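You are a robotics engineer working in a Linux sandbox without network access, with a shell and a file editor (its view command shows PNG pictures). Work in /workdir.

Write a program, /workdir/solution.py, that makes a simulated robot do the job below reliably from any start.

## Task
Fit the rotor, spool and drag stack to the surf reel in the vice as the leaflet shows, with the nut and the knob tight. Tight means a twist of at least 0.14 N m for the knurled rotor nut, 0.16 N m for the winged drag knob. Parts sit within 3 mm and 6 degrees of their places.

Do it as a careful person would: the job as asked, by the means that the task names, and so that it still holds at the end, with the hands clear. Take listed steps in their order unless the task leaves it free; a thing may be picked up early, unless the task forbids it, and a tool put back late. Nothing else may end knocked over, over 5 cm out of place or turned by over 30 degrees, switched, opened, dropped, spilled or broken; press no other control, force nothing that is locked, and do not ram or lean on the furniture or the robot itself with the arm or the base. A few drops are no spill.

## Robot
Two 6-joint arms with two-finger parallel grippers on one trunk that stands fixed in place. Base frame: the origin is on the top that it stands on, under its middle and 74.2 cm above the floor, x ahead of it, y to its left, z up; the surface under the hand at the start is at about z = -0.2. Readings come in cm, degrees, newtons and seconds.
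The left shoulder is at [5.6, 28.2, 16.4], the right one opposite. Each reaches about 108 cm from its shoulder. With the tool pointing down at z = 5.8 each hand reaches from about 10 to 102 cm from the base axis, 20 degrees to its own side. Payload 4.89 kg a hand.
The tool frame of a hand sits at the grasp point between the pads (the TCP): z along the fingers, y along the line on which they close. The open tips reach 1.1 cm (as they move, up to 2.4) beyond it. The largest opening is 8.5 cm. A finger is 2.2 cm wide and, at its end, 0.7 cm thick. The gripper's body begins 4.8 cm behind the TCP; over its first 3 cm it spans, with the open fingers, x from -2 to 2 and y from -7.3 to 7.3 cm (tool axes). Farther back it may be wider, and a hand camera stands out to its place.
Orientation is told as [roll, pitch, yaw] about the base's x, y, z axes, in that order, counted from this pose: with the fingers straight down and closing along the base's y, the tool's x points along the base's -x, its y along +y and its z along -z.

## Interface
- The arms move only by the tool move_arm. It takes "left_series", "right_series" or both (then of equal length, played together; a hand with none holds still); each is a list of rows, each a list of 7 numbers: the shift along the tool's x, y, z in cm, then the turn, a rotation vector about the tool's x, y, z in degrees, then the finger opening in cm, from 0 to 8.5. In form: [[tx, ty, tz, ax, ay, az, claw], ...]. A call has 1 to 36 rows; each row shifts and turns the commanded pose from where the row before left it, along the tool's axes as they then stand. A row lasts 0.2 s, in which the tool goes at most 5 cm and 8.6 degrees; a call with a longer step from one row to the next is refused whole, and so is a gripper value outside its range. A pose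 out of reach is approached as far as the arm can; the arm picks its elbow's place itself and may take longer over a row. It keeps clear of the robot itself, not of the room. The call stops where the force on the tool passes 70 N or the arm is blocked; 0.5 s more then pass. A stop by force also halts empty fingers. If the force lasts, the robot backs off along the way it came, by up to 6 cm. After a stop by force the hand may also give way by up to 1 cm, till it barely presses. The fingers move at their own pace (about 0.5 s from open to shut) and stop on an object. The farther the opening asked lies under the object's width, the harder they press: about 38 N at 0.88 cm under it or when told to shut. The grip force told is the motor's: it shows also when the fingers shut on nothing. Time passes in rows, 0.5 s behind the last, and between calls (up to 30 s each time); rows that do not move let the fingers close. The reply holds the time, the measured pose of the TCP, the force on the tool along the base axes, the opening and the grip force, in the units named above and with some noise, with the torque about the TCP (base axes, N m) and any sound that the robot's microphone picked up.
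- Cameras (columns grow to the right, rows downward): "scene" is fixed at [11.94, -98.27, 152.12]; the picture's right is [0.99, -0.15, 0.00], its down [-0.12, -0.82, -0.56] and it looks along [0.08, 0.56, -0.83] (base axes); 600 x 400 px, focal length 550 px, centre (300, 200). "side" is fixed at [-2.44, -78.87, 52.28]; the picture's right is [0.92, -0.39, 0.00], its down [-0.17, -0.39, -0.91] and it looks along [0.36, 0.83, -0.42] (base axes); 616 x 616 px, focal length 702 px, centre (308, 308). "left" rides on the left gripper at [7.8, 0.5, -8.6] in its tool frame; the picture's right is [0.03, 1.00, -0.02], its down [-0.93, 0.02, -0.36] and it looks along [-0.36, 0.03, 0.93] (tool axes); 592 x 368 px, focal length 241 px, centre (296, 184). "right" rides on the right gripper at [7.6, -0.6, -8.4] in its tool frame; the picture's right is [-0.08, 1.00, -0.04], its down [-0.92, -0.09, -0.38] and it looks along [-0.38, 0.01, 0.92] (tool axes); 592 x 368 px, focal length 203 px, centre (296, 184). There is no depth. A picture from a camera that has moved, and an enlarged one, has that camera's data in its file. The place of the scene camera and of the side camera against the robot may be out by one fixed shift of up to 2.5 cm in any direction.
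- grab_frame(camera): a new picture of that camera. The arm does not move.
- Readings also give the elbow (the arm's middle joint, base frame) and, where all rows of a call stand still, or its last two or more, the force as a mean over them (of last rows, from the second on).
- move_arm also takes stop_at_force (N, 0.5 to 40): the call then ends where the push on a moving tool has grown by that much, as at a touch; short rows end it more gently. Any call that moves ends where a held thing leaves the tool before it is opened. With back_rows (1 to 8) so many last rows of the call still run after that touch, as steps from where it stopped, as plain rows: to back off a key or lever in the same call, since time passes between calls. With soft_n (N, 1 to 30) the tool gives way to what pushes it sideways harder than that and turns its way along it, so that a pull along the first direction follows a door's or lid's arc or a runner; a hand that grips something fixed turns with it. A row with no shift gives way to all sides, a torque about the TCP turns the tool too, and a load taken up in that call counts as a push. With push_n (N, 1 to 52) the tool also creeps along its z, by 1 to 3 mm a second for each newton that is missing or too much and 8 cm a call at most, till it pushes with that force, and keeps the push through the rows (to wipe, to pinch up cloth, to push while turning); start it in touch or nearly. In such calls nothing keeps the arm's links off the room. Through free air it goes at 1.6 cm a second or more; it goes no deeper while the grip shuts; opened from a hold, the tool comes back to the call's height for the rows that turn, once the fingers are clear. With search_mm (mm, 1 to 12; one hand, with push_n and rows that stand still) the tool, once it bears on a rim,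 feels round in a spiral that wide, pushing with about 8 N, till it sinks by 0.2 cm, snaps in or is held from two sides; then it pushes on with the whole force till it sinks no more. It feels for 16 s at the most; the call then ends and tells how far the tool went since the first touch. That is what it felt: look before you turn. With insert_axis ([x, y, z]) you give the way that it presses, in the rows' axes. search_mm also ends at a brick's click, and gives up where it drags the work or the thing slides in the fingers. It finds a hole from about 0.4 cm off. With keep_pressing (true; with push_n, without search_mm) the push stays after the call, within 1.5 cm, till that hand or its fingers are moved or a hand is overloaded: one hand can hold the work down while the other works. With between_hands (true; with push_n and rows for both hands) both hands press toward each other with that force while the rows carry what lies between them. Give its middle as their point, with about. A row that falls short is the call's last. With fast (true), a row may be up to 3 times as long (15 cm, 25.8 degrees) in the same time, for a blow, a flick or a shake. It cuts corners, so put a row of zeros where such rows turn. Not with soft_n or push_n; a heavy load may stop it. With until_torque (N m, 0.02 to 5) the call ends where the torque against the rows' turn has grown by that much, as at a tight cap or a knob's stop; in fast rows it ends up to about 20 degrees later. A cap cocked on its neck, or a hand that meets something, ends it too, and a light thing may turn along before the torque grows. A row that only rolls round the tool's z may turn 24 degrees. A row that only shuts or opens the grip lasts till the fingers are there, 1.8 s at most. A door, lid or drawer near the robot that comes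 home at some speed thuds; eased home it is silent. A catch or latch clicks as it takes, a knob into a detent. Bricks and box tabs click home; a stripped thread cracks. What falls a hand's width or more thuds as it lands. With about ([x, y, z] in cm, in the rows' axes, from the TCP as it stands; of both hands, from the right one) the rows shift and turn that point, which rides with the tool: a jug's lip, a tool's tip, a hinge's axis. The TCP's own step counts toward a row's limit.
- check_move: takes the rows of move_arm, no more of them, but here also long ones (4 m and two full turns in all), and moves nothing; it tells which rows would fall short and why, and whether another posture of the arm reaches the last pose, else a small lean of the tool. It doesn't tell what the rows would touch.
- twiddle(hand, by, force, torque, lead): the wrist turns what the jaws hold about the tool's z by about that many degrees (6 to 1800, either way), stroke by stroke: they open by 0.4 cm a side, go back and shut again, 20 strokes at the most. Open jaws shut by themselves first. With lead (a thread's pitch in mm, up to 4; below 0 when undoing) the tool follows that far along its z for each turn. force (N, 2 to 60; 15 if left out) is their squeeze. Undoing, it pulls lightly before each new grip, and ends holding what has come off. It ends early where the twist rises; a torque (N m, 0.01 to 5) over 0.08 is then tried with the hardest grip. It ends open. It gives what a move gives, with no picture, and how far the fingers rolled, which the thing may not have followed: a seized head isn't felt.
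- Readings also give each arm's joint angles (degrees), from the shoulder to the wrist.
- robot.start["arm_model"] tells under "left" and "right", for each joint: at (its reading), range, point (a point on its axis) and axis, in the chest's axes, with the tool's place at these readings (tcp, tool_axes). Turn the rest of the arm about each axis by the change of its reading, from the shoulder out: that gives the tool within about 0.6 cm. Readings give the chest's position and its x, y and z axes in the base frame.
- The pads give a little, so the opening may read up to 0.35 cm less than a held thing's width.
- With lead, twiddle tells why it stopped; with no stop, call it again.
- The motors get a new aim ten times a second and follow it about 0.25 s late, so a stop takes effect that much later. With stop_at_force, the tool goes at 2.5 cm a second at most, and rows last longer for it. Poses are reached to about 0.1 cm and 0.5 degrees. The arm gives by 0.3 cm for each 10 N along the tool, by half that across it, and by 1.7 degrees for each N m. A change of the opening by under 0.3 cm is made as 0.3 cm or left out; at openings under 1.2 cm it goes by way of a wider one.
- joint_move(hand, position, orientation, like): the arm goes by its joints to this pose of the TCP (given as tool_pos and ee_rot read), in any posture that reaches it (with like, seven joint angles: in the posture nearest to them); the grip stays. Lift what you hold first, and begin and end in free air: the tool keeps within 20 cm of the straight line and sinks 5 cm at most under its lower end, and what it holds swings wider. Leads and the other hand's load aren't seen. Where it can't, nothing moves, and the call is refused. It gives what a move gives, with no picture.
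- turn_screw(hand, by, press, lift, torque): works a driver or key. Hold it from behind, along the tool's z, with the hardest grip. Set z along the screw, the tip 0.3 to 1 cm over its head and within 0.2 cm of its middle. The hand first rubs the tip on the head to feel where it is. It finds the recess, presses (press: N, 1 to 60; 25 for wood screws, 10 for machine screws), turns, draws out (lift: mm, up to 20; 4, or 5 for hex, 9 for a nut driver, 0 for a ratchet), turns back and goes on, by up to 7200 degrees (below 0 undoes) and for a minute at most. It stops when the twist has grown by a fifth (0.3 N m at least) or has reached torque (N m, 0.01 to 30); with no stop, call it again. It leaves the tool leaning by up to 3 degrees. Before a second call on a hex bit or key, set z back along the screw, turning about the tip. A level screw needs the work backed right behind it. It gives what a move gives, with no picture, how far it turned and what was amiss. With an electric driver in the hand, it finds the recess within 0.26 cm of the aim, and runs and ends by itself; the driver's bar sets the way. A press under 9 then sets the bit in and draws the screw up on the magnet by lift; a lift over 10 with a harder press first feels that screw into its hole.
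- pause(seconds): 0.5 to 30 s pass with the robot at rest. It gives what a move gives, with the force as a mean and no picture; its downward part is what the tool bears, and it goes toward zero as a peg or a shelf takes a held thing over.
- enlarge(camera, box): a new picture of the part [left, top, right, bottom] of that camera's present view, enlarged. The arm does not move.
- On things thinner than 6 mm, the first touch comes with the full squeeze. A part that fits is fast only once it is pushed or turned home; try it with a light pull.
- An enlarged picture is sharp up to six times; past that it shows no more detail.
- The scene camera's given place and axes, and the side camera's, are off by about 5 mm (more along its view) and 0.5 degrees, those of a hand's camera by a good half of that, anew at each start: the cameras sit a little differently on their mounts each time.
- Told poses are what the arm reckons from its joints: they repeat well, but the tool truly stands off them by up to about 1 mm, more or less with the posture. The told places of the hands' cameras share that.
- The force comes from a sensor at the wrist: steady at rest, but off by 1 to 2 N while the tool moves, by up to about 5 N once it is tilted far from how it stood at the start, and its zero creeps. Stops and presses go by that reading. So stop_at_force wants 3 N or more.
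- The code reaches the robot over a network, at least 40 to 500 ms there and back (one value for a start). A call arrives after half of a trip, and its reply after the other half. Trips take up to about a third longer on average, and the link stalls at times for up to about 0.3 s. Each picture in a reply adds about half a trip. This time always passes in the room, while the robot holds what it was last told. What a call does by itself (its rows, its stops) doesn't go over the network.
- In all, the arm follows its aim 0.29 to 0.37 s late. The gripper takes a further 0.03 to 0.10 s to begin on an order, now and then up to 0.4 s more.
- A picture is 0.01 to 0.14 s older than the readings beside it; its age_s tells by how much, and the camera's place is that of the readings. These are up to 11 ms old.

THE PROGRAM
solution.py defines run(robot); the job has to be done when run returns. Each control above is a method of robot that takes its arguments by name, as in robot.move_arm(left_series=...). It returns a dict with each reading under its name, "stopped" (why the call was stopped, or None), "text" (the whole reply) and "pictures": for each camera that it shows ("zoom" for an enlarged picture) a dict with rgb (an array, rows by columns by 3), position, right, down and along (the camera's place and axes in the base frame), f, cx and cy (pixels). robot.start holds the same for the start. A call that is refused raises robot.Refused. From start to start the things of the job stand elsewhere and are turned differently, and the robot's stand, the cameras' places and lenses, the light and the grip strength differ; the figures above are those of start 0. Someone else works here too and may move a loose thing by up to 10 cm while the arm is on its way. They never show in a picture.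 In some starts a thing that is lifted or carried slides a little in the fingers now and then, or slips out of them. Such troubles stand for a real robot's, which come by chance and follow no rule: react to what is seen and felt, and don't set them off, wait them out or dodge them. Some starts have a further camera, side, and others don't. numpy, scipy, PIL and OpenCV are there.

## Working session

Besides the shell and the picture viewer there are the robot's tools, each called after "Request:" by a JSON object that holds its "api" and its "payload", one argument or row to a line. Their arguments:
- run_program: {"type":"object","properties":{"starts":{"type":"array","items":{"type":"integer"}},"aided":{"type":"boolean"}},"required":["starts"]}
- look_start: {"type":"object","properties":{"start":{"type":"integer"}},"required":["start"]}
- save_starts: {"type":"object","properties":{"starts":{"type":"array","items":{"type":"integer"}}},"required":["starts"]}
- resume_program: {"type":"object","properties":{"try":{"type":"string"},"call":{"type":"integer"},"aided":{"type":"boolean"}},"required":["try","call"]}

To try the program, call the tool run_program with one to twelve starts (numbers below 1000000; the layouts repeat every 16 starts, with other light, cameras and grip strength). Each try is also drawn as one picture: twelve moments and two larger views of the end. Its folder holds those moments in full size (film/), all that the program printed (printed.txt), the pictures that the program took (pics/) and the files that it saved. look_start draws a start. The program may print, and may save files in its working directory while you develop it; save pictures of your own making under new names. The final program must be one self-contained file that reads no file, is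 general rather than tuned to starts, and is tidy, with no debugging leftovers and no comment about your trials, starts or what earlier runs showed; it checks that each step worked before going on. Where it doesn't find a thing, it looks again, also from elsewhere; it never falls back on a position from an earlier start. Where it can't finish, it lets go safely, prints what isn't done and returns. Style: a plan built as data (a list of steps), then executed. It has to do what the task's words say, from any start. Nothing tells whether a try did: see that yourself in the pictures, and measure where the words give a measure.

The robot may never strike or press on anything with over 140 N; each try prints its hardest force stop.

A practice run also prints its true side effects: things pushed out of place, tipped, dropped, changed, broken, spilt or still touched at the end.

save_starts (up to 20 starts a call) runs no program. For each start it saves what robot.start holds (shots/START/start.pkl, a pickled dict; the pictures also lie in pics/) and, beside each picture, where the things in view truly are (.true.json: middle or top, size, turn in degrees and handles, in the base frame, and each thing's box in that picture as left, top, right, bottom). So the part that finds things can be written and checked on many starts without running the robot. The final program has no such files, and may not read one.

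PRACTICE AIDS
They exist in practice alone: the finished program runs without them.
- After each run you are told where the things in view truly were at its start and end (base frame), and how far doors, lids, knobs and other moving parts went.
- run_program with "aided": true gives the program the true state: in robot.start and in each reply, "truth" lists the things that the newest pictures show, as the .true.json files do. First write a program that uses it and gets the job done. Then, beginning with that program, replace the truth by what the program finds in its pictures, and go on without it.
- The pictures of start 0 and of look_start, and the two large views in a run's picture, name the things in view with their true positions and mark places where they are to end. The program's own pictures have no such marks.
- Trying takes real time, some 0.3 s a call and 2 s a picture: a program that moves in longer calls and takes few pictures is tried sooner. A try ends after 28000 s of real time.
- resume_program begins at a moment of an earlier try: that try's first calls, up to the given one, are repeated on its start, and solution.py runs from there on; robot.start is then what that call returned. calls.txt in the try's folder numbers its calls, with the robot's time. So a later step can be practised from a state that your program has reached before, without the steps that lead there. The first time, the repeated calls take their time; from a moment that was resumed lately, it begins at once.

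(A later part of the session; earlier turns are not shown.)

View /workdir/m.png

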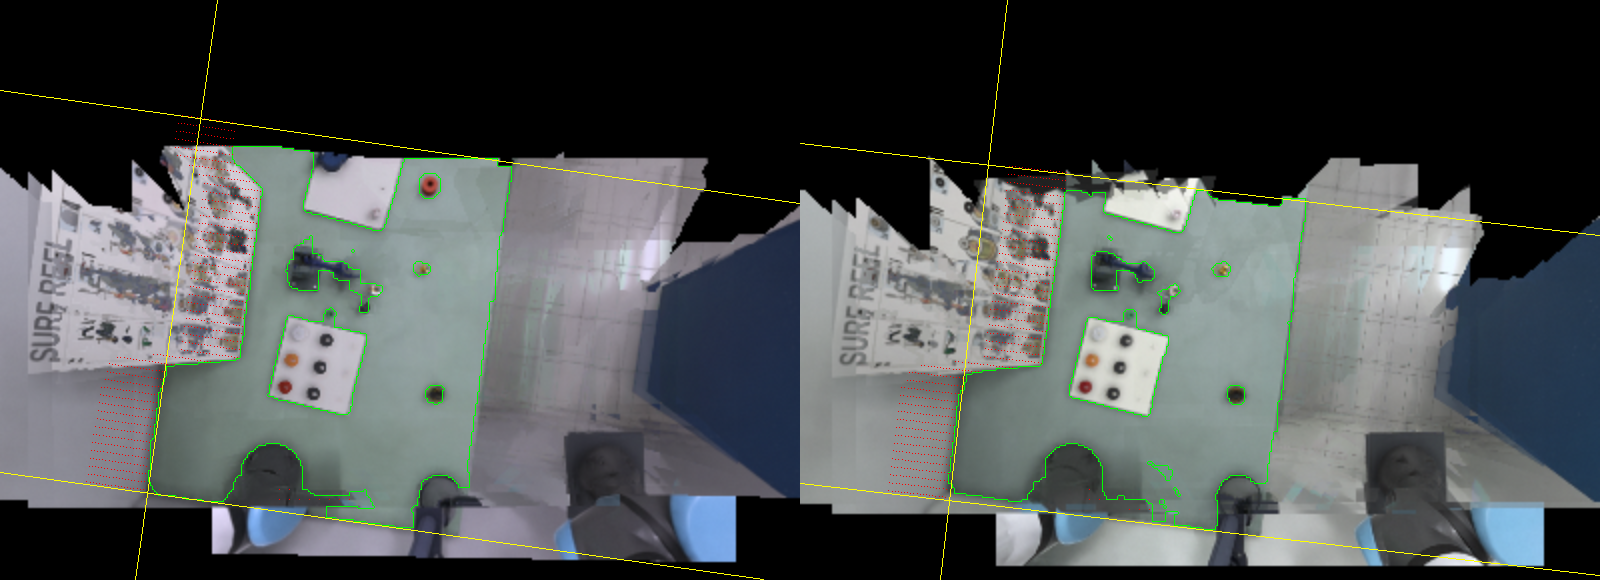

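```bash
cd /workdir && cat src/a_geometry.py src/b1_shapes.py src/d_bench.py
```

```text
"""Assembles the surf reel in the vice in the order of its leaflet.

Lengths are in cm, angles in degrees, poses are 4 x 4 matrices in the base frame.
A part's own frame has its origin in the middle of its foot and z along its bore.
"""
import contextlib
import itertools
from dataclasses import dataclass, field, replace
from functools import cache, cached_property

import cv2
import numpy as np
from scipy import ndimage
from scipy.optimize import least_squares
from scipy.spatial.distance import cdist
from scipy.spatial.transform import Rotation

X, Y, Z = np.eye(3)
WIDE_OPEN = 8.5
AMPLE = 4.0   # a gap beyond which more room is of no use
ROOMY = 2.2   # the gap that a hand keeps while it moves fast
TOUCH = 4.5   # the force (N) at which a careful move stops


class Trouble(Exception):
    """A step did not work out as it should."""


class Lost(Trouble):
    """A part is not where it was, or not in the fingers."""


# ---------------------------------------------------------------- geometry

def norm(v):
    return np.linalg.norm(v, axis=-1)


def unit(v):
    return v / (np.linalg.norm(v, axis=-1, keepdims=True) + 1e-12)


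def wrap(degrees, period=360):
    return (degrees + period / 2) % period - period / 2


def heading(v):
    return np.degrees(np.arctan2(v[1], v[0]))


def angle_between(a, b):
    return np.degrees(np.arctan2(norm(np.cross(a, b)), a @ b))


def level(degrees):
    """Level unit vectors with these headings."""
    a = np.radians(degrees)
    return np.stack([np.cos(a), np.sin(a), 0 * a], -1)


def shift(v):
    pose = np.eye(4)
    pose[:3, 3] = v
    return pose


def turn(rotvec):
    pose = np.eye(4)
    pose[:3, :3] = cv2.Rodrigues(np.radians(np.asarray(rotvec, float)))[0]
    return pose


def frame(x, y, z, origin):
    pose = np.eye(4)
    pose[:3] = np.stack([x, y, z, origin], 1)
    return pose


def swivel(a, b):
    """The shortest turn that takes one direction to another."""
    return turn(unit(np.cross(a, b)) * angle_between(a, b))


def rotvec_of(pose):
    return Rotation.from_matrix(pose[:3, :3]).as_rotvec(degrees=True)


def place(pose):
    return pose[:3, 3]


def tilt_of(pose):
    return angle_between(Z, pose[:3, 2])


def inverse(pose):
    return np.linalg.inv(pose)


def carry(pose, points):
    return points @ pose[:3, :3].T + pose[:3, 3]


def grid(*axes):
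    return np.stack(np.meshgrid(*axes, indexing="ij"), -1)


def hand_down(position, yaw=0.0):
    """The pose of a tool that points straight down."""
    return shift(position) @ turn(Z * yaw) @ np.diag([-1.0, 1, -1, 1])


# ---------------------------------------------------------------- shapes, as rows of balls (x, y, z, radius)

def balls(points, radius):
    points = np.reshape(points, (-1, 3))
    return np.c_[points, np.full(len(points), radius)]


def rod(start, end, radius):
    return balls(np.linspace(start, end, int(norm(np.subtract(end, start)) / (0.7 * radius)) + 2), radius)


def block(*bounds, ball=0.3):
    points = grid(*(np.linspace(low + ball, high - ball, int((high - low) / (2.5 * ball)) + 1) for low, high in bounds))
    surface = np.ones(points.shape[:3], bool)
    surface[1:-1, 1:-1, :-1] = False
    return balls(points[surface], ball)


def drum(radius, low, high):
    ball = min(0.4, (high - low) / 2)
    rim = level(np.arange(0, 360, 35 / radius)) * (radius - ball)
    return balls([rim + Z * z for z in np.linspace(low + ball, high - ball, int(high - low) + 2)], ball)


def moved(pose, shape):
    return np.c_[carry(pose, shape[:, :3]), shape[:, 3]]


def swollen(shape, margin):
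    return shape + [0, 0, 0, margin]


def corners_of(boxes):
    return boxes[:, np.arange(3), grid(*[(0, 1)] * 3).reshape(-1, 3)]


def bounds_of(shape):
    return np.c_[(shape[:, :3] - shape[:, 3:]).min(0), (shape[:, :3] + shape[:, 3:]).max(0)]


def gap_between(shape, other):
    return np.min(cdist(shape[:, :3], other[:, :3]) - shape[:, 3:] - other[:, 3], initial=AMPLE)


def gaps_to_boxes(boxes, pose, shape):
    """The gaps between a shape's nearer balls and boxes that stand at this pose, each (low, high) along x, y and z."""
    local = moved(inverse(pose), shape)
    beyond = np.maximum(boxes[..., 0].min(0) - local[:, :3], local[:, :3] - boxes[..., 1].max(0))
    local = local[beyond.max(1) - local[:, 3] < AMPLE]
    outside = np.abs(local[:, None, :3] - boxes.mean(2)) - np.ptp(boxes, axis=2) / 2
    return np.min(norm(np.maximum(outside, 0)) + np.minimum(outside.max(2), 0) - local[:, 3:], axis=1)


def finger_reach(opening):
    """How far the fingertips stand beyond the TCP; they swing forward on an arc as they shut."""
    return np.sqrt(5.71 ** 2 - ((opening - 1.27) / 2) ** 2) - 3.27


def finger_boxes(opening):
    """Boxes round the fingers and their links in the tool's frame, the two pads first."""
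    pad, tip = opening / 2, finger_reach(opening)
    one = np.array([[(-1.1, 1.1), (pad, pad + 0.7), (tip - 3.8, tip)],
                    [(-0.9, 0.9), (pad, pad + 1.4), (tip - 4.2, tip - 0.7)],
                    [(-1.9, 1.9), (pad, pad + 3.2), (tip - 6.5, tip - 4.2)],
                    [(-2.0, 2.0), (0, 4.8 + 0.6 * pad), (tip - 7.8, tip - 6.5)],
                    [(-2.0, 2.0), (0, 6.2 + 0.26 * pad), (-9.5, tip - 7.8)]])
    other = one.copy()
    other[:, 1] = -one[:, 1, ::-1]
    return np.stack([one, other], 1).reshape(-1, 3, 2)


def hand_boxes(opening):
    """Boxes round the whole hand: the fingers, the body, and the camera with its bracket."""
    body, camera = [(-3.8, 3.8), (-3.8, 3.8), (-16, -8)], [(-5.5, 10.7), (-2.2, 2.2), (-14, -7.6)]
    return np.concatenate([finger_boxes(opening), [body, camera]])


# ---------------------------------------------------------------- the workplace

BOARD = 0.8          # the thickness of a parts board, and the height of the posts on it
LEAFLET_SLOPE = 1.9
LEAFLET_HEIGHT = 27.0
LOW_THINGS = 3.0     # the height of boards, posts and trays
WORK_RADIUS = 54.0   # what lies farther from the reel belongs to another job, and may be as tall as the reel
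CAMERA_POLE = np.concatenate([drum(5.8, 0, 8), block((-5, 7), (-2.6, 2.6), (8, 10.6), ball=0.6), balls((-8, 0, 12), 4.5),
                              rod((0, 0, 12), (-14.5, 0, 78), 2.5), rod((-14.5, 0, 78), (-14.5, 0, 110), 2.5)])
BACK_OF_POLE = np.array([-17.0, 0, 78])


class Bench:
    """What the pictures from above have shown of the workplace, and what has been done there since."""

    def __init__(self, parts, stand):
        self.pole, self.robots_back = moved(stand, CAMERA_POLE), carry(stand, BACK_OF_POLE)[:2]
        self.loose = list(parts)
        self.fitted = []
        self.pictures = []
        self.sightings = {part: np.empty((0, 3)) for part in parts}
        self.reel = None
        self.height = 0.0
        self.chart = Chart((-20, -90), (125, 110), 0.5)
        self.bare = np.zeros(self.chart.shape, bool)
        self.walls = np.array([[-1, 0, -self.robots_back[0] - 5]])   # till more is known: right behind, and askew
        self.backdrop = balls([], 0)

    def find_reel(self):
        """Looks for where the pictures agree on the colours of the reel's body, stem and pinion. Tells whether they do."""
        chart = Chart((5, -50), (70, 60), 0.25)
        shares = []
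        for colour, _, z in REEL_MARKS:
            seen = sum(p.from_above(np.dstack([colour.likeness(p.hsv) * p.unhidden, p.unhidden]), chart, SHAFT_HEIGHT + z)
                       for p in self.pictures)
            shares.append(np.sqrt(cv2.GaussianBlur(seen[..., 0] / np.maximum(seen[..., 1], 1), (0, 0), 1.2)))
        yaws = np.arange(-180, 180, 4)
        scores = np.array([np.mean([ndimage.shift(share, -level(yaw)[:2] * x / chart.cell, order=0)
                                    for share, (_, x, _) in zip(shares, REEL_MARKS)], axis=0) for yaw in yaws])
        if scores.max() < 0.7:
            return False
        best = np.unravel_index(scores.argmax(), scores.shape)
        self.reel = shift([*chart.places(best[1:]), SHAFT_HEIGHT]) @ turn(Z * yaws[best[0]])
        return True

    def fix_reel(self, tip):
        """Takes the measured tip of the shaft, and finds the reel's exact heading by the edges of the vice."""
        self.reel = best_turn(VICE, shift(tip), heading(self.reel[:3, 0]) + np.arange(-12, 12, 0.25), self.pictures)
        self.height = tip[2] - SHAFT_HEIGHT

    def map_surroundings(self):
        """Finds the bare bench. Walls may stand at its sides and back, and leaflets rise behind the last of it."""
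        layers = np.array([p.from_above(np.dstack([cv2.GaussianBlur(p.colours, (0, 0), 1.2), p.unhidden]),
                                        self.chart, self.height) for p in self.pictures])
        hidden = np.repeat(layers[..., 3:] < 0.99, 3, axis=-1)
        mosaic = np.ma.median(np.ma.array(layers[..., :3], mask=hidden), axis=0).filled(0)
        patches = ndimage.label(ndimage.binary_opening(is_bare(mosaic), np.ones((6, 6))))[0]
        self.bare = (patches > 0) & (np.bincount(patches.ravel())[patches] > 300)
        if not self.bare.any():
            raise Trouble("the bench is not to be seen")
        cells = self.chart.places(grid(*map(np.arange, self.chart.shape)))
        before_the_arms = self.bare & (cells[..., 0] > 15)
        self.find_walls(cells[before_the_arms], mosaic[before_the_arms])

        ahead, aside = ((cells[self.bare] - place(self.reel)[:2]) @ self.reel[:2, :2]).T
        lanes = np.arange(aside.min(), aside.max(), 0.5)
        last = ndimage.grey_closing(ndimage.maximum(ahead, np.digitize(aside, lanes), np.arange(len(lanes)) + 1), 56)
        foot = np.c_[np.maximum(last + 0.5, 18), lanes, np.full(len(lanes), -SHAFT_HEIGHT)][::4]
        rises = np.arange(0, LEAFLET_HEIGHT + 1, 1.5)
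        leaflets = moved(self.reel, balls([foot + [rise / LEAFLET_SLOPE, 0, rise] for rise in rises], 0.8))

        covered = cells[::5, ::5][~self.bare[::5, ::5]]
        covered = covered[self.within_walls(covered, 3)]
        ahead, aside = ((covered - place(self.reel)[:2]) @ self.reel[:2, :2]).T
        foreign = covered[(np.abs(aside) > WORK_RADIUS) & (np.abs(ahead) < 10)]
        piles = [np.c_[foreign, np.full(len(foreign), self.height + rise)] for rise in np.arange(3, SHAFT_HEIGHT + 2, 3)]
        self.backdrop = np.concatenate([leaflets, balls(piles, 2)])

    def find_walls(self, places, colours):
        """The bench ends where its pale surface does, or where that takes on the other tint of a wall."""
        tints = np.log(colours[:, 1] / colours[:, 0])
        alike = np.abs(tints - np.median(tints)) < 0.025
        outward = level(heading(self.reel[:3, 0]) + np.array([-90, 0, 90]))[:, :2]
        ends = []
        for distances in outward @ places.T:
            strips = (distances - distances.min()).astype(int)
            ends.append(distances.min() + np.flatnonzero(np.bincount(strips, alike - 0.6) > 2).max(initial=0) + 0.5)
        self.walls = np.c_[outward, np.maximum(ends, outward @ self.robots_back)]

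    def within_walls(self, places, margin=0.0):
        return np.all(places[:, :2] @ self.walls[:, :2].T < self.walls[:, 2] - margin, axis=1)

    def covered(self, spot, radius):
        """The share of the bench round this spot on which something lay at the survey."""
        cells = self.chart.places(grid(*map(np.arange, self.chart.shape)))
        return 1 - self.bare[norm(cells - spot[:2]) < radius + 0.5].mean()

    def open_spots(self):
        """Spots on the bare bench, each with its distance from the nearest thing that lay there at the survey."""
        room = ndimage.distance_transform_edt(self.bare)[::6, ::6] * self.chart.cell
        places = self.chart.places(6 * np.argwhere(room > 3))
        return [(np.r_[spot, self.height], distance) for spot, distance in zip(places, room[room > 3])]

    def add_sightings(self, part, seen):
        seen = seen[self.within_walls(seen) & (norm(seen[:, :2] - place(self.reel)[:2]) < WORK_RADIUS)]
        self.sightings[part] = np.concatenate([self.sightings[part], seen])

    def note(self, picture):
        """Adds the parts that a picture from above seems to show."""
        picture.mask(np.concatenate([moved(self.reel, REEL_SHAPE), *self.fitted]), place(self.reel) - Z * 12)
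        for part in set(self.loose):
            self.add_sightings(part, sightings(part, picture, self.height + BOARD))

    def expect(self, part, spot):
        self.add_sightings(part, np.array([[*spot[:2], 0.8]]))

    def forget(self, spot, radius, parts=None):
        for part in parts or self.sightings:
            self.sightings[part] = self.sightings[part][norm(self.sightings[part][:, :2] - spot[:2]) > radius]

    def leads(self, part, least):
        """The spots at which the part was sighted with at least this merit, the best first."""
        seen, leads = self.sightings[part][np.argsort(-self.sightings[part][:, 2])], []
        while len(seen):
            same = norm(seen[:, :2] - seen[0, :2]) < 1.5
            merit = np.r_[seen[same, 2], 0, 0][:3] @ [0.6, 0.25, 0.15]
            leads.append((merit, np.r_[seen[0, :2], self.height + BOARD]))
            seen = seen[~same]
        return [spot for merit, spot in sorted(leads, key=lambda lead: -lead[0]) if merit >= least]

    def all_sighted(self):
        return all(len(self.leads(part, 0.5)) >= self.loose.count(part) for part in self.loose)

    def ground_under(self, part, pose):
        """The height of the bench or board on which the part lies, or on which its post stands."""
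        lowest = pose[2, 3] - part.footing * np.sin(np.radians(tilt_of(pose)))
        return lowest - BOARD * (lowest > self.height + 1.6 * BOARD)

    def mount(self, part, pose):
        self.loose.remove(part)
        self.fitted.append(moved(pose, part.body))

    def obstacles(self, without=None):
        """All that stands on the bench, but for the part or the shaft at the given spot."""
        if self.reel is None:
            return self.backdrop
        things = [(place(self.reel), rod(-Z * 7.6, -Z * 0.3, 0.5))]
        for part in set(self.loose):
            top = part.height + BOARD * (part.height < BOARD)
            things += [(spot, drum(part.radius, -BOARD, top)) for spot in self.leads(part, 0.3)[:self.loose.count(part)]]
        shapes = [moved(shift(spot), shape) for spot, shape in things if without is None or norm((spot - without)[:2]) > 2]
        return np.concatenate([self.backdrop, moved(self.reel, REEL_SHAPE), *self.fitted, *shapes])
```

```bash
cd /workdir && cat src/e_arm.py src/f_pilot.py
```

```text
# ---------------------------------------------------------------- the arms

def lean_of_stand(start):
    return turn(rotvec_of(frame(*start["chest axes"], Z * 0)))


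def tool_as_read(readings, side):
    pose = shift(readings[side + "_tool_pos"])
    pose[:3, :3] = Rotation.from_euler("xyz", readings[side + "_ee_rot"], degrees=True).as_matrix()
    return pose @ hand_down([0, 0, 0])


class Linkage:
    """An arm's kinematics in its elbow-up posture.

    A posture is (swing, shoulder, elbow, pitch of the wrist, side lean of the tool, roll of the tool).
    """

    def __init__(self, start, side):
        model = start["arm_model"][side]
        points = np.array(model["point"])
        self.shoulder = carry(tool_as_read(start, side) @ inverse(frame(*model["tool_axes"], model["tcp"])), points[0])
        self.leaning = shift(self.shoulder) @ lean_of_stand(start) @ shift(-self.shoulder)
        self.righting = inverse(self.leaning)
        self.inward = -np.sign(self.shoulder[1])
        self.offset = abs((points[5] - points[0]) @ model["axis"][1])
        self.upper = norm(np.cross(points[3] - points[1], model["axis"][1]))
        self.fore = norm(points[4] - points[3])
        self.wrist = abs((points[6] - points[5]) @ model["axis"][5])
        self.hand = abs((model["tcp"] - points[5]) @ model["axis"][6])
        self.elbow_limit, self.roll_limit = model["range"][3][1], model["range"][6][1]

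    def _axes(self, swing):
        return level(swing), level(swing + 90)

    def posture(self, tool, spare=2):
        """The posture for a tool pose, or None if the arm cannot take it with room to spare."""
        tool = self.righting @ tool
        centre = place(tool) - self.hand * tool[:3, 2] - self.shoulder
        if norm(centre[:2]) < self.offset + 1 + spare / 2:
            return None
        swing = heading(centre) - self.inward * np.degrees(np.arcsin(self.offset / norm(centre[:2])))
        ahead, left = self._axes(swing)
        link = unit(np.cross(tool[:3, 2], left))
        out, up = (centre - self.wrist * link) @ np.c_[ahead, Z]
        cosine = (out ** 2 + up ** 2 - self.upper ** 2 - self.fore ** 2) / (2 * self.upper * self.fore)
        elbow = np.arccos(np.clip(cosine, -1, 1))
        if not 5 * spare < np.degrees(elbow) < self.elbow_limit - spare:
            return None
        shoulder = np.arctan2(out, up) - np.arctan2(self.fore * np.sin(elbow), self.upper + self.fore * np.cos(elbow))
        pitch = np.arctan2(-link[2], link @ ahead)
        roll = np.arctan2(tool[:3, 1] @ link, -tool[:3, 0] @ link)
        lean = np.arcsin(tool[:3, 2] @ left)
        if abs(np.degrees(roll)) > self.roll_limit - 2 * spare or abs(np.degrees(lean)) > 78 - 2 * spare:
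            return None
        return np.r_[swing, np.degrees([shoulder, elbow, pitch, lean, roll])]

    def _joints(self, posture):
        """On an upright stand: elbow and wrist in the arm's plane, the step to the upper arm's plane, and the tool."""
        ahead, left = self._axes(posture[0])
        shoulder, fore = np.radians([posture[1], posture[1] + posture[2]])
        elbow = self.shoulder + self.upper * (np.sin(shoulder) * ahead + np.cos(shoulder) * Z)
        wrist = elbow + self.fore * (np.sin(fore) * ahead + np.cos(fore) * Z)
        step = self.inward * self.offset * left
        tool = (shift(wrist + step) @ turn(Z * posture[0]) @ turn(Y * posture[3]) @ shift(X * self.wrist)
                @ turn(X * posture[4]) @ hand_down(-Z * self.hand, -posture[5]))
        return elbow, wrist, step, tool

    def tool(self, posture):
        return self.leaning @ self._joints(posture)[3]

    def shape(self, posture):
        """The arm as balls: shoulder and upper arm, forearm, wrist."""
        elbow, wrist, step, tool = self._joints(posture)
        centre, along = carry(tool, -Z * self.hand), tool[:3, 2]
        lid = 1.47 * step + 4.9 * level(np.arange(0, 360, 45)) @ [level(posture[0]), Z, Z]
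        upper = [rod(self.shoulder, self.shoulder + 1.1 * step, 6.6), rod(self.shoulder + step, elbow + step, 5.8)]
        fore = [rod(elbow + 1.1 * step, elbow, 6.4), balls(elbow + lid, 1.5), rod(elbow, wrist, 4.8)]
        end = [rod(wrist - 0.1 * step, wrist + step, 4.6), rod(wrist + step, centre, 4.6),
               rod(centre - 2 * along, centre + 8 * along, 4.3)]
        return [moved(self.leaning, np.concatenate(group)) for group in (upper, fore, end)]

    @cached_property
    def foot(self):
        ground = self.shoulder * [1, 1, 0]
        return np.concatenate([rod(ground + Z * 3, self.shoulder + Z, 7),
                               moved(shift(ground), block((-9.5, 9.5), (-9.5, 9.5), (-0.6, 0.6), ball=0.6))])


class Arm:
    """One arm with its gripper and camera. All moves are reckoned from the measured pose."""

    def __init__(self, robot, readings, side):
        self.robot, self.readings, self.side = robot, readings, side
        self.linkage = Linkage(robot.start, side)
        self.camera = Camera()
        self.claw = WIDE_OPEN
        self.load = None   # the part in the fingers and its pose in the tool's frame
        self.wary = 0      # for how many more moves it feels its way, after it has run into something
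        self.lens = Picture(robot.start["pictures"][side], self.camera, self.tool, self.opening)

    @property
    def tool(self):
        return tool_as_read(self.readings, self.side)

    @property
    def posture(self):
        posture = self.linkage.posture(self.tool, spare=-1)
        if posture is None:
            raise Trouble(f"the {self.side} arm is in a posture from which no way is known")
        return posture

    @property
    def mount(self):
        """The camera's pose in the tool's frame."""
        return inverse(self.lens.tool) @ self.lens.pose

    @property
    def opening(self):
        return self.readings[self.side + "_grip_width"]

    @property
    def squeeze(self):
        return self.readings[self.side + "_grasp_force"]

    @property
    def force(self):
        return np.array(self.readings[self.side + "_force"])

    @property
    def moment(self):
        return np.array(self.readings[self.side + "_moment"])

    def boxes(self):
        """Boxes round the hand and what it holds."""
        if self.load is None:
            return hand_boxes(max(self.opening, self.claw))
        part, held = self.load
        return np.concatenate([hand_boxes(self.opening), [bounds_of(moved(held, part.body))]])

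    def call(self, control, **arguments):
        try:
            reply = getattr(self.robot, control)(**arguments)
        except self.robot.Refused as refusal:
            raise Trouble(f"{control} was refused: {refusal}") from refusal
        self.readings.update(reply)
        return reply

    def rows(self, poses):
        steps = [inverse(a) @ b for a, b in itertools.pairwise([self.tool, *poses])]
        return [[*map(float, place(step)), *map(float, rotvec_of(step)), float(self.claw)] for step in steps]

    def play(self, poses, **options):
        """Moves through the poses, one a row. Returns why the move was stopped, or None.

        A block by nothing in particular, told only when all rows have been played, does not count as a stop.
        """
        for rows in itertools.batched(self.rows(poses), 36):
            stopped = self.call("move_arm", **{self.side + "_series": list(rows)}, **options)["stopped"]
            if stopped and "left the tool" in stopped:
                self.load = None
                raise Lost("a part slipped out of the fingers")
            if stopped and f"row {len(rows)} ({self.side} hand): the arm was blocked;" not in stopped:
                return stopped
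        return None

    def line(self, goal, pace, spin=7.0):
        """Poses on the straight way to the goal, at most a pace apart."""
        start = self.tool
        way, twist = place(goal) - place(start), rotvec_of(inverse(start) @ goal)
        count = int(max(1, np.ceil(norm(way) / pace), np.ceil(norm(twist) / spin)))
        return [shift(way * t) @ start @ turn(twist * t) for t in np.arange(1, count + 1) / count]

    def roll(self, degrees):
        """Poses on a turn about the tool's own axis."""
        return [self.tool @ turn(Z * part) for part in np.linspace(0, degrees, int(abs(degrees) / 21) + 2)[1:]]

    def follow(self, poses):
        """Moves through free air, comes to rest and checks that the hand has arrived."""
        behind = [self.tool] * 3 + poses
        stopped = self.play([*poses, poses[-1]], **({"stop_at_force": 15} if self.wary else {}))
        self.wary = 10 if stopped else max(self.wary - 1, 0)
        if stopped and "something outside" in stopped:
            self.play(self.line(behind[np.argmin([norm(place(pose) - place(self.tool)) for pose in poses])], 1.5))
        miss = inverse(self.tool) @ poses[-1]
        if stopped or norm(place(miss)) > 0.8 or norm(rotvec_of(miss)) > 3:
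            raise Trouble(f"the {self.side} hand did not get there: {stopped or 'it fell short'}")

    def glide(self, goal, pace=3.0):
        self.follow(self.line(goal, pace))

    def settle(self, goal):
        """Takes out the small error that a longer move leaves."""
        for _ in range(3):
            miss = inverse(self.tool) @ goal
            if norm(place(miss)) < 0.025 and norm(rotvec_of(miss)) < 0.25:
                return
            self.glide(goal, 1.5)

    def feel(self, goal, force, pace=0.15):
        """Moves slowly towards the goal. Tells whether it met this force on the way."""
        return self.play(self.line(goal, pace), stop_at_force=force) is not None

    def bear(self, poses, force, **options):
        """Moves through the poses while pushing straight down with this force."""
        return self.play(poses, push_n=force, insert_axis=(-self.tool[2, :3]).tolist(), **options)

    def grip(self, opening):
        self.claw = float(np.clip(opening, 0, WIDE_OPEN))
        self.play([self.tool] * 2)

    def release(self, opening):
        self.load = None
        self.grip(opening)

    def rest(self, seconds=0.5):
        self.call("pause", seconds=seconds)

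    def look(self, box=None):
        if box is None:
            raw = self.call("grab_frame", camera=self.side)["pictures"][self.side]
        else:
            raw = self.call("enlarge", camera=self.side, box=[int(round(v)) for v in box])["pictures"]["zoom"]
        return Picture(raw, self.camera, self.tool, self.opening)

    def look_at(self, point, radius):
        """An enlarged picture of the ball with this radius round the point."""
        as_at_start = carry(self.lens.tool @ inverse(self.tool), point)
        distance = norm(as_at_start - place(self.lens.pose))
        size = self.lens.size
        half = size * np.clip(radius * self.lens.f / distance / size[1], 1 / 12, 1 / 2)
        middle = np.clip(self.lens.project(as_at_start), half, size - half)
        return self.look([*(middle - half), *(middle + half)])


# ---------------------------------------------------------------- finding ways

PARKED = np.array([0.0, -6, 34, -80, 0, 0])


def crowding(gap):
    """How much a narrow gap counts against a pose."""
    return 20 * max(0.1 - gap, 0) + 3 * max(1.2 - gap, 0) ** 2 + 0.1 * max(2.5 - gap, 0)


def winding_way(linkage, start, goal, clear):
    """A way through a narrow place, by two trees of postures that grow at random until they can be joined; or None."""
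    dice = np.random.default_rng(0)
    trees = [[start]], [[goal]]
    for side in 400 * [0, 1]:
        branch = trees[side][dice.integers(len(trees[side]), size=2).max()]
        tool = shift(dice.normal(Z * 3, 5)) @ linkage.tool(branch[-1]) @ turn(dice.normal(0, 12, 3))
        if (twig := linkage.posture(tool, spare=0)) is not None and clear(branch[-1], tuple(twig)):
            root = next(index for index, stop in enumerate(branch) if clear(stop, tuple(twig)))
            trees[side].append([*branch[:root + 1], tuple(twig)])
            if clear(trees[1 - side][-1][-1], tuple(twig)):
                return trees[0][-1] + trees[1][-1][::-1]
    return None


class Pilot:
    """Moves the arms clear of the workplace. One arm works at a time; the other stands upright."""

    def __init__(self, robot, bench):
        readings = dict(robot.start)
        self.bench = bench
        self.arms = [Arm(robot, readings, side) for side in ("left", "right")]

    def other(self, arm):
        return self.arms[arm is self.arms[0]]

    def surroundings(self, arm, without=None):
        other = self.other(arm).linkage
        return np.concatenate([self.bench.obstacles(without), self.bench.pole, other.foot,
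                               swollen(np.concatenate(other.shape(PARKED)), 1.5)])

    def gaps(self, arm, posture, boxes, obstacles):
        """The gaps round the arm in this posture; its links have to keep more distance than the hand.

        They are: hand to the low things on the bench, hand to obstacles, hand to its own arm,
        wrist to the arm's base, links to obstacles, and anything to the walls.
        """
        if posture is None:
            return np.full(6, -np.inf)
        tool = arm.linkage.tool(posture)
        upper, fore, wrist = arm.linkage.shape(posture)
        base, links = np.concatenate([upper, arm.linkage.foot]), np.concatenate([upper, fore, wrist])
        own = np.concatenate([base, fore])
        outermost = np.concatenate([links, balls(carry(tool, corners_of(boxes)), 0)])
        to_walls = self.bench.walls[:, 2] - outermost[:, :2] @ self.bench.walls[:, :2].T - outermost[:, 3:]
        heights = outermost[:, 2] - outermost[:, 3] - self.bench.height - LOW_THINGS
        return np.array([heights.min(), *(gaps_to_boxes(boxes, tool, shape).min(initial=AMPLE) for shape in (obstacles, own)),
                         gap_between(swollen(wrist, 3.3), base),
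                         min(gap_between(swollen(links, 1), obstacles), heights[:len(links)].min()),
                         to_walls.min(initial=AMPLE) - 1])

    def room(self, arm, tool, boxes, obstacles, low=False):
        """The least gap round the arm with its tool at this pose. A hand that works low down is let near the bench."""
        return self.gaps(arm, arm.linkage.posture(tool), boxes, obstacles)[int(low):].min()

    def way(self, arm, goal):
        """Postures that lead to the goal, as directly as the room allows."""
        obstacles, boxes, start, goal = self.surroundings(arm), arm.boxes(), tuple(arm.posture), tuple(goal)
        ends = [(end, np.maximum(self.gaps(arm, end, boxes, obstacles), least) - 0.3)
                for end, least in ((start, -np.inf), (goal, 0))]

        def roomy(posture, margin):
            """A gap that is narrow at an end may stay so, except that the hand has to get away from things."""
            allowed = np.min([gaps + (np.arange(6) < 2) * 0.15 * length([posture, end]) for end, gaps in ends], axis=0)
            return np.all(self.gaps(arm, posture, boxes, obstacles) >= np.minimum(allowed, margin))

        def detours(posture, far):
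            tool = arm.linkage.tool(posture)
            steps = [Z * 0, Z * 7, -7 * tool[:3, 2], Z * 15, -15 * tool[:3, 2], Z * 26]
            steps += [Z * rise + 0.7 * rise * level(side) for rise in far for side in range(0, 360, 60)]
            return [tuple(p) for step in steps if (p := arm.linkage.posture(shift(step) @ tool, spare=0)) is not None]

        def length(stops):
            return norm(np.diff([place(arm.linkage.tool(stop)) for stop in stops], axis=0)).sum()

        @cache
        def clear(a, b, margin=ROOMY / 3):
            count = int(max(length([a, b]) / 2.5, np.abs(np.subtract(a, b)).max() / 8) * ROOMY / margin) + 2
            return all(roomy(posture, margin) for posture in np.linspace(a, b, count)[1:])

        for margin, far in ((ROOMY, ()), (ROOMY, (10, 18)), (ROOMY / 2, (10, 18))):
            ways = [(start, a, b, goal) for a in detours(start, far) for b in detours(goal, far)]
            for stops in sorted(ways, key=length):
                if all(clear(*stops[first:first + 2], margin) for first in (0, 2, 1)):
                    return np.array(stops)
        if not (stops := roomy(goal, 0) and winding_way(arm.linkage, start, goal, clear)):
            raise Trouble(f"the {arm.side} arm has no clear way")
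        arm.wary += 1
        return np.array(stops)

    def swing(self, arm, goal):
        poses = []
        for a, b in itertools.pairwise(self.way(arm, goal)):
            if np.abs(a - b).max() > 0.05:
                steps = [inverse(p) @ q for p, q in itertools.pairwise(map(arm.linkage.tool, np.linspace(a, b, 21)))]
                count = int(20 * max(max(norm(place(step)) / 4.3, norm(rotvec_of(step)) / 7.6) for step in steps)) + 1
                poses += [arm.linkage.tool(p) for p in [*np.linspace(a, b, count + 1)[1:], b]]
        if poses:
            arm.follow(poses[:-1])

    def park(self, arm):
        if np.abs(arm.posture - PARKED).max() > 3:
            self.swing(arm, PARKED)

    def travel(self, arm, tool, opening=None):
        """Takes the hand to this pose. It gets this opening on the way, or at the end if it starts from a narrow place."""
        goal = arm.linkage.posture(tool)
        if goal is None:
            raise Trouble(f"a pose is out of the {arm.side} arm's reach")
        self.park(self.other(arm))
        self.arm = arm
        if opening is not None and self.gaps(arm, arm.posture, hand_boxes(opening), self.surroundings(arm))[1:3].min() > 1:
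            arm.claw = opening
        self.swing(arm, goal)
        if opening not in (None, arm.claw):
            arm.grip(opening)

    def can_stand(self, arm, tool, boxes=hand_boxes(WIDE_OPEN)):
        return self.room(arm, tool, boxes, self.surroundings(arm)) >= ROOMY

    def standoff(self, arm, tool, way, least):
        """The nearest pose along this way, at least so far off, with as much room as there is before anything bars it."""
        obstacles = self.surroundings(arm)
        poses = [shift(way * distance) @ tool for distance in np.arange(least, least + 16, 1.5)]
        gaps = np.array([self.gaps(arm, arm.linkage.posture(pose), arm.boxes(), obstacles) for pose in poses])
        barred = np.any(gaps < np.minimum(np.maximum.accumulate(gaps) - 0.3, 0.5), axis=1)
        gaps = gaps[np.cumsum(barred) == 0]
        return poses[np.argmin(np.sum(np.minimum(gaps - ROOMY, 0) ** 2 - 50 * np.minimum(gaps, 0), axis=1))]

    def look_down(self, x, y, arms):
        """A wide and a closer picture from straight above this spot, by the first of the arms that gets there."""
        for arm in arms:
            tool = frame(Y, X, -Z, np.array([x, y, 48.0])) @ inverse(arm.mount)
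            if self.can_stand(arm, tool):
                with contextlib.suppress(Trouble):
                    self.travel(arm, tool, WIDE_OPEN)
                    return [arm.look(), arm.look(np.r_[arm.lens.size / 4, arm.lens.size * 3 / 4])]
        return []

    def viewpoint(self, arm, target, radius, sights, shunned):
        """A handy pose with a free view of the target, well aside from these sights and if possible from the shunned ones."""
        obstacles = np.concatenate([self.surroundings(arm, target), arm.linkage.foot])
        offsets = obstacles[:, :3] - target
        yaw = heading(target - arm.linkage.shoulder) - np.clip(arm.posture[5], -90, 90)
        choices = []
        for slant, azimuth in itertools.product((17, 30, 45), range(0, 360, 30)):
            sight = carry(turn(Z * azimuth) @ turn(Y * slant), -Z)
            if any(angle_between(sight, other) < 28 for other in sights):
                continue
            beside = (norm(np.cross(offsets, sight)) - obstacles[:, 3])[offsets @ sight < -1]
            hidden = np.clip(1 - np.min(beside, initial=99) / (radius + 0.4), 0, 2)
            hidden += 0.5 * any(angle_between(sight, other) < 28 for other in shunned)
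            for distance, spin in itertools.product((19, 27), (0, 70, -70)):
                upright = hand_down([0, 0, 0], yaw + spin)
                aim = carry(upright, Z * distance - place(arm.mount))
                tool = shift(target) @ swivel(aim, sight) @ upright @ shift(-Z * distance)
                effort = angle_between(aim, sight) + 0.1 * abs(spin) + 0.5 * norm(place(tool) - place(arm.tool))
                choices.append((effort + slant + 2 * distance + 150 * hidden, tool))
        return next((tool for _, tool in sorted(choices, key=lambda c: c[0]) if self.can_stand(arm, tool)), None)

    def close_up(self, arm, target, radius, earlier, shunned=()):
        """One more enlarged picture of the target, from another side than the earlier ones."""
        tool = self.viewpoint(arm, target, radius, [target - place(picture.pose) for picture in earlier], shunned)
        if tool is None:
            raise Trouble(f"the {arm.side} hand has no view of a spot")
        self.travel(arm, tool, WIDE_OPEN)
        picture = arm.look_at(target, 1.15 * radius + 1.3)
        picture.mask(self.surroundings(arm, target), target)
        return picture

    def close_ups(self, arm, target, radius, shunned=()):
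        first = self.close_up(arm, target, radius, [], shunned)
        return [first, self.close_up(arm, target, radius, [first], shunned)]
```

```bash
cd /workdir && sed -n 1,340p src/g_job.py
```

```text
# ---------------------------------------------------------------- the work

ATTEMPTS = 14        # how often a part is gone for
HOPELESS = 30.0      # the cost at which a grasp is not worth trying
FINGER_PLAY = 1.0    # by how much the fingers open wider than a part
DEEPEST = -6.95      # how far down the shaft the fingertips get before the palm meets its tip
TILTS = (-40, -32, -20, -10, 0, 10, 20, 30, 40, 50, 58)
LAYING_TILTS = (-47, 66)
SURVEY_ROUNDS = (((36, 26), (36, 8)), ((36, 40), (36, 32), (36, 17)))   # ahead, to the arm's own side
NEAR_ROUND = ((18, 8), (18, 26))
GAUGE_VIEWS = ((-90, 14, 8), (-90, -22, 7), (-30, 0, 7), (30, 0, 15), (90, -22, 7), (90, 14, 8))   # yaw, tilt, distance


@dataclass
class Find:
    merit: float
    part: Part
    pose: np.ndarray
    pictures: list


@dataclass
class Grasp:
    cost: float
    arm: Arm
    grip: Grip
    local: np.ndarray   # the tool's pose in the part's frame
    opening: float
    swing: float = None   # for a part that has to be laid down again: by how much the hand then tilts back


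def righting_swing(part, local, tilt):
    """The change of the hand's tilt that brings a toppled part nearer to upright, or 0 if there is none."""
    swing = -np.sign(tilt) * part.swing
    gain = tilt_of(part.stance) - tilt_of(local @ turn(Y * swing) @ inverse(local) @ part.stance)
    return swing if gain > 80 and LAYING_TILTS[0] <= tilt + swing <= LAYING_TILTS[1] else 0


class Job:
    """The skills from which the steps of the plan are made."""

    def __init__(self, robot, parts):
        self.bench = Bench(parts, lean_of_stand(robot.start))
        self.pilot = Pilot(robot, self.bench)
        self.tips = {}                          # the reel's frame as each arm has measured it
        self.yaws = dict.fromkeys(parts, 0.0)   # how each fitted part is turned against the reel

    # -------- looking round

    def overfly(self, spots, arms):
        """Takes pictures from above these spots, or from a little farther ahead where an arm has no room."""
        for arm, (x, y) in itertools.product(arms, spots):
            views = (self.pilot.look_down(x + ahead, -y * arm.linkage.inward, [arm]) for ahead in range(0, 9, 2))
            self.bench.pictures += next(filter(None, views), [])

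    def survey(self):
        """Finds the reel first. Only when that has told where walls may stand do the elbows go back for nearer views."""
        for spots in SURVEY_ROUNDS:
            self.overfly(spots, self.pilot.arms)
            if len(self.bench.pictures) > 4 and self.bench.find_reel():
                self.bench.map_surroundings()
                self.overfly(NEAR_ROUND, self.pilot.arms[::-1])
                self.bench.find_reel()
                self.bench.map_surroundings()
                return
        raise Trouble("the reel is not to be seen")

    def gauge(self, arm):
        """Measures the shaft from several sides, and with it how the camera sits on the hand. Tells whether it could."""
        tip, views = place(self.bench.reel), []
        for yaw, tilt, distance in GAUGE_VIEWS:
            tool = hand_down(tip, heading(tip - arm.linkage.shoulder) + yaw) @ turn(Y * tilt) @ shift(-Z * distance)
            if self.pilot.can_stand(arm, tool):
                self.pilot.travel(arm, tool)
                views.append(arm.look_at(tip - Z * 5, 4.6))
        if len(views) >= 4 and (tip := arm.camera.calibrate(views, tip)) is not None:
            self.tips[arm] = shift(tip)
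        self.trace("gauge", SHAFT, self.tips.get(arm), views, x=np.r_[place(arm.camera.correction), rotvec_of(arm.camera.correction)], good=float(arm in self.tips))
        return arm in self.tips

    def measure_reel(self):
        for arm in 2 * sorted(self.pilot.arms, key=lambda arm: self.bother(arm, place(self.bench.reel))):
            if arm not in self.tips and self.gauge(arm):
                self.bench.fix_reel(place(self.tips[arm]))
                self.bench.map_surroundings()
        if not self.tips:
            raise Trouble("the shaft could not be measured")
        for tip in self.tips.values():
            tip[:3, :3] = self.bench.reel[:3, :3]

    def bother(self, arm, spot):
        """How unhandy it is for an arm to work at this spot."""
        return abs(norm((spot[:2] - arm.linkage.shoulder[:2])) - 45) / 40 + 0.25 * (arm is not self.pilot.arm)

    def arms_for(self, spot):
        return sorted(self.tips, key=lambda arm: self.bother(arm, spot))

    def overlooks(self):
        return carry(self.bench.reel, grid([-14, 2, 16], [-28, -9, 9, 28], [0]).reshape(-1, 3))[:, :2]

    def look_down(self, spot, arms=None):
        pictures = self.pilot.look_down(*spot[:2], arms or self.arms_for(spot))
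        for picture in pictures:
            self.bench.note(picture)
        return pictures

    def look_for_changes(self, part, before):
        """Takes a picture of the survey again. Whatever is new in it may be the part."""
        for after in self.look_down(place(before.pose), [arm for arm in self.pilot.arms if arm.camera is before.camera])[1:]:
            self.bench.add_sightings(part, novelties(before, after, self.bench.height + BOARD))
            self.trace("changes", None, None, [after], n=novelties(before, after, self.bench.height + BOARD).round(1).tolist())

    def peer_at(self, spot):
        """Looks from the side at a place that the reel hides from above."""
        for arm in self.arms_for(spot):
            with contextlib.suppress(Trouble):
                self.bench.note(self.pilot.close_up(arm, spot, 3, []).levelled(spot, 7))
                return

    def take_stock(self):
        """Picks out the parts in the pictures and looks at what is least well seen, the more so while any is missing."""
        bench, fresh = self.bench, self.bench.pictures
        while fresh:
            bench.map_surroundings()
            for picture in fresh:
                bench.note(picture)
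            distances = cdist(self.overlooks(), [place(picture.pose)[:2] for picture in bench.pictures]).min(1)
            spots = self.overlooks()[np.argsort(-distances)[:np.sum(distances > (22 if bench.all_sighted() else 14))]]
            fresh = next(filter(None, (self.pilot.look_down(*spot, self.arms_for(spot)) for spot in spots)), [])
            bench.pictures += fresh

    # -------- finding a part

    def recognise(self, part, spot, pictures):
        """The part as the pictures show it near this spot, or None."""
        pose, support = hunt(part, spot, 1.2, pictures)
        if support < 0.75:
            pose, support = max((pose, support), hunt(part, spot, 3.2, pictures), key=lambda fit: fit[1])
        colour = np.mean([likeness(part, pose, picture) for picture in pictures])
        if part.on_its_side:
            pose = min((pose @ part.stance @ turn(Z * roll) @ inverse(part.stance) for roll in range(360)), key=tilt_of)
        self.trace("inspect", part, pose, pictures, support=support, colour=colour, foot=pose[2, 3] - self.bench.height, stance=tilt_of(part.stance))
        rests = -0.4 < pose[2, 3] - self.bench.height < 2.2 and tilt_of(pose) < 50
        if not rests or support < 0.6 + 0.08 * part.toppled or support * colour < part.recognised_at:
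            return None
        if part.radius * np.radians(tilt_of(pose)) < 0.2:
            pose = shift(part.middle(pose) - Z * part.height / 2) @ turn(Z * heading(pose[:3, 0]))
            pose[2, 3] = min(pose[2, 3], self.bench.height + 2 * BOARD)
        return Find(support * colour ** 0.3 - tilt_of(pose) / 500, part, pose, pictures)

    def inspect(self, arms, guises, spot, shunned=()):
        """Looks closely at a spot, with the first of the arms that can. Returns the best find of a part's guises, or None."""
        for arm in arms:
            with contextlib.suppress(Trouble):
                pictures = self.pilot.close_ups(arm, spot + Z * guises[0].height / 2, guises[0].radius, shunned)
                finds = [self.recognise(part, spot, pictures) for part in guises]
                return max(filter(None, finds), key=lambda find: find.merit, default=None)
        return None

    def inspect_again(self, arms, guises, found):
        """Takes a better look at a find. A part on its side is viewed from its ends, which tell which way round it lies."""
        broadside = [(found.pose @ turn(X * slant))[:3, :3] @ -Z for slant in range(-45, 46, 15) if found.part.on_its_side]
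        return self.inspect(arms, guises, place(found.pose), broadside)

    def spots_to_try(self, part, last_seen):
        """Where the part may be: first by the pictures at hand, then by new ones, the nearest to its last place first."""
        yield from self.bench.leads(part, 0.45)[:4]
        for before in sorted(self.bench.pictures[1::2], key=lambda picture: norm(place(picture.pose) - last_seen)):
            self.look_for_changes(part, before)
            yield from self.bench.leads(part, 0.4)[:2]
        for spot in sorted(self.overlooks(), key=lambda spot: norm(spot - last_seen[:2])):
            self.look_down(spot)
            yield from self.bench.leads(part, 0.4)[:2]
        for spot in carry(self.bench.reel, grid([-3, 1, 5], [-3, 3], [-SHAFT_HEIGHT]).reshape(-1, 3)):
            self.peer_at(spot)
            yield from [lead for lead in self.bench.leads(part, 0.2) if norm(lead - spot) < 7][:1]
        yield from self.bench.leads(part, 0.15)[:6]

    def find(self, part, guises, last_seen):
        """The part in one of its guises, or None."""
        tried = []
        for spot in self.spots_to_try(part, last_seen):
            self.bench.forget(spot, 1.6, [part])
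            if sum(norm(spot - other) < 1.6 for other in tried) < 2:
                tried.append(spot)
                found = self.inspect(self.arms_for(spot), guises, spot)
                if found and (found.part.toppled or norm((place(found.pose) - spot)[:2]) > 1.2):
                    found = self.inspect_again(self.arms_for(spot), guises, found)
                if found:
                    return found
        return None

    # -------- taking it

    def clutter(self, part, pose, pictures):
        """Low things next to the part on which a fingertip might land: edges that stand up, or what covers the bench."""
        chart = Chart(place(pose) - part.radius - 2, place(pose) + part.radius + 2, 0.04)
        top = self.bench.ground_under(part, pose) + BOARD
        found = np.ones(chart.shape, bool)
        for picture in pictures:
            flat = picture.from_above(cv2.GaussianBlur(picture.colours, (0, 0), 1), chart, top - 0.1)
            sharp = norm(cv2.Laplacian(cv2.GaussianBlur(np.log(flat + 20), (0, 0), 1), -1)) > 0.025
            sharp, bare = ndimage.binary_dilation(sharp, iterations=2), is_bare(cv2.blur(flat, (5, 5)))
            brink = np.all([ndimage.binary_dilation(ndimage.binary_erosion(side, iterations=12, border_value=1), iterations=26)
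                            for side in (bare, ~bare)], axis=0)
            found &= ndimage.binary_erosion(picture.from_above(picture.unhidden, chart, top), iterations=8)
            found &= sharp | ~bare if top < self.bench.height + BOARD + 0.5 else sharp & ~brink
        places = chart.places(4 * np.argwhere(found[::4, ::4]))
        places = places[norm(places - part.middle(pose)[:2]) > part.radius + 0.4]
        return balls(np.c_[places, np.full(len(places), top)], 0)

    def grasps(self, arm, part, pose, failed):
        """All ways to lay hold of the part, rated without regard to what is round it."""
        floor = self.bench.ground_under(part, pose) + 0.15 - pose[2, 3]
        for grip in part.grips + part.dabs:
            plays = [0] if isinstance(grip, Dab) else [FINGER_PLAY, FINGER_PLAY / 2]
            for yaw, tilt, play in itertools.product(grip.yaws, TILTS, plays):
                if (local := grip.tool(yaw, tilt, floor)) is not None:
                    changes = [inverse(old) @ pose @ local for old in failed]
                    repeats = sum(min(abs(change[1, 1]), change[2, 2]) > 0.85 and norm(place(change)) < 3 for change in changes)
                    effort = norm(rotvec_of(inverse(arm.tool) @ pose @ local)) / 1500
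                    cost = grip.demerit + 0.6 * (FINGER_PLAY - play) + effort + 3 * repeats
                    grasp = Grasp(cost + max(tilt / 45, -tilt / 15), arm, grip, local, grip.width + play)
                    upward = (inverse(local) @ part.stance)[:3, 2]
                    if not part.toppled or (upward[0] > 0 and upward[2] < 0.05 and play):
                        yield grasp
                    if part.toppled:
                        swing = righting_swing(part, local, tilt) if play else 0
                        yield replace(grasp, cost=cost + 3 if swing else grasp.cost + 5, swing=swing)

    def best_grasp(self, arm, step, part, pose, clutter, failed):
        obstacles, ground = self.pilot.surroundings(arm, place(pose)), self.bench.ground_under(part, pose)
        best = Grasp(HOPELESS, arm, None, None, 0)
        for grasp in sorted(self.grasps(arm, part, pose, failed), key=lambda grasp: grasp.cost):
            if grasp.cost >= best.cost:
                break
            tool = pose @ grasp.local
            stations = [tool @ shift(-Z * 8)]
            if step.yaw is not None:
                stations += [self.on_shaft(arm, height, step.yaw) @ grasp.local for height in (3, step.seat)]
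            if any(arm.linkage.posture(station, spare=5) is None for station in stations):
                continue
            swept = hand_boxes(grasp.opening)
            swept[:, 2, 0] -= 8
            lowest = carry(tool, corners_of(swept))[..., 2].min(1) - ground
            room = min(self.pilot.room(arm, tool, swept, obstacles, low=True), lowest[4:].min(),
                       self.pilot.room(arm, stations[0], hand_boxes(grasp.opening), obstacles, low=True))
            in_the_way = np.sum(np.clip(1 - gaps_to_boxes(swept[:2], tool, clutter) / 0.6, 0, 1))
            grasp.cost += crowding(room) + min(in_the_way / 25, 1.5) + 10 * max(0.05 - lowest[:2].min(), 0)
            if part.toppled and grasp.swing is None:
                grasp.cost += 2 * self.sidelong_way(arm, step, inverse(part.stance) @ grasp.local, grasp.opening)[0]
            best = min(best, grasp, key=lambda grasp: grasp.cost)
        return best

    def choose_grasp(self, step, found, failed):
        """The best grasp of either arm. If it is the other arm's, that one takes its own look at the part if it can."""
        part, pose = found.part, found.pose
        clutter = self.clutter(part, pose, found.pictures)
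        grasp = min((self.best_grasp(arm, step, part, pose, clutter, failed) for arm in self.tips),
                    key=lambda grasp: grasp.cost + self.bother(grasp.arm, place(pose)))
        if grasp.arm is not self.pilot.arm and (again := self.inspect_again([grasp.arm], [part], found)):
            pose = again.pose
            grasp = self.best_grasp(grasp.arm, step, part, pose, clutter, failed)
        if grasp.cost >= HOPELESS:
            raise Trouble(f"neither hand can get at the {part.name}")
        self.trace("grasp", part, pose, found.pictures, cost=grasp.cost, side=grasp.arm.side, tilt=angle_between(-Z, grasp.local[:3, 2]), swing=grasp.swing, kind=type(grasp.grip).__name__, _clutter=clutter, _local=grasp.local)
        return grasp, pose

    def back_out(self, arm):
        arm.glide(self.pilot.standoff(arm, arm.tool, -arm.tool[:3, 2], 3), 2)

    def approach(self, part, pose, grasp):
        """Brings the fingers slowly into place, with a last look at the part on the way."""
        arm, tool = grasp.arm, pose @ grasp.local
        hover = tool @ shift(-Z * (part.height - grasp.grip.low + 0.9))
        self.pilot.travel(arm, self.pilot.standoff(arm, hover, -tool[:3, 2], 5), grasp.opening)
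        try:
            if arm.feel(hover, TOUCH, 0.45):
                raise Trouble(f"the hand met something on its way to the {part.name}")
            arm.settle(hover)
            picture = arm.look_at(part.middle(pose), 1.15 * part.radius + 0.8)
            picture.mask(self.pilot.surroundings(arm, place(pose)), part.middle(pose))
            _, support = refine(part, pose, [picture], near(pose, [0.04] * 3 + [0.5] * 3, pose))
            self.trace("hover", part, pose, [picture], support=support)
            if support < 0.3 and picture.shows(picture.project(carry(pose @ part.stance, part.edges[0].points))).mean() > 0.2:
                raise Lost(f"the {part.name} has been moved")
            arm.feel(tool, TOUCH, 0.3)
            if norm(place(arm.tool) - place(tool)) > 0.25:
                raise Trouble(f"the fingers met something beside the {part.name}")
        except Trouble:
            self.back_out(arm)
            raise

    def bear_down(self, arm, force):
        arm.feel(shift(-Z * 0.8) @ arm.tool, TOUCH, 0.1)
        arm.bear([arm.tool] * 6, force)

    def take(self, part, pose, grasp):
        arm, grip = grasp.arm, grasp.grip
        if isinstance(grip, Pinch):
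            self.bear_down(arm, 10)
            arm.claw = grip.width - 0.28
            arm.bear([arm.tool] * 3, 10)
        else:
            arm.grip(0)
        self.trace("gripped", part, pose, [], w=arm.opening, F=arm.force)
        if abs(arm.opening - grip.width) > 0.35 or arm.squeeze < 3:
            arm.grip(max(arm.opening + 0.4, grasp.opening))
            self.back_out(arm)
            raise Trouble(f"the fingers did not shut squarely on the {part.name}")
        arm.load = part, inverse(arm.tool) @ pose
        self.bench.forget(part.middle(pose), part.radius + 0.7)

    def lift(self, arm, pose):
        on_a_peg = pose[2, 3] > self.bench.height + 1.6 * BOARD
        arm.glide(shift((1.2 if on_a_peg else 0.4) * pose[:3, 2]) @ arm.tool, 0.4)
        self.back_out(arm)

    def drag_clear(self, arm, part, pose):
        """Drags the part under the fingertips to where there is more room round it. Returns that spot."""
        obstacles = self.pilot.surroundings(arm, place(pose))
        column = moved(shift(place(pose)), rod(Z * 0.5, Z * 10, 0.5))

        def demerit(way):
            steps = [shift(way * share) for share in (0.25, 0.5, 0.75, 1)]
            scraping = min(min(gap_between(moved(step @ pose, part.body), obstacles),
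                               self.pilot.room(arm, step @ arm.tool, arm.boxes(), obstacles, low=True)) for step in steps)
            elbow_room = gap_between(swollen(moved(steps[-1], column), part.radius), obstacles)
            return 10 * max(0.3 - scraping, 0) - elbow_room + 2 * self.bench.covered(place(pose) + way, part.radius)

        way, start = min(4 * level(np.arange(0, 360, 15)), key=demerit), place(arm.tool)
        self.bear_down(arm, 4)
        arm.bear(arm.line(shift(way) @ arm.tool, 0.3), 4, stop_at_force=10)
        self.trace("dragged", part, None, [], way=way, went=place(arm.tool) - start, F=arm.force)
        spot = place(pose) + place(arm.tool) - start
        self.back_out(arm)
        return spot

    def check_load(self, arm):
        """Sees how the part lies in the fingers now. Returns how far it is off from where it was thought to be."""
```

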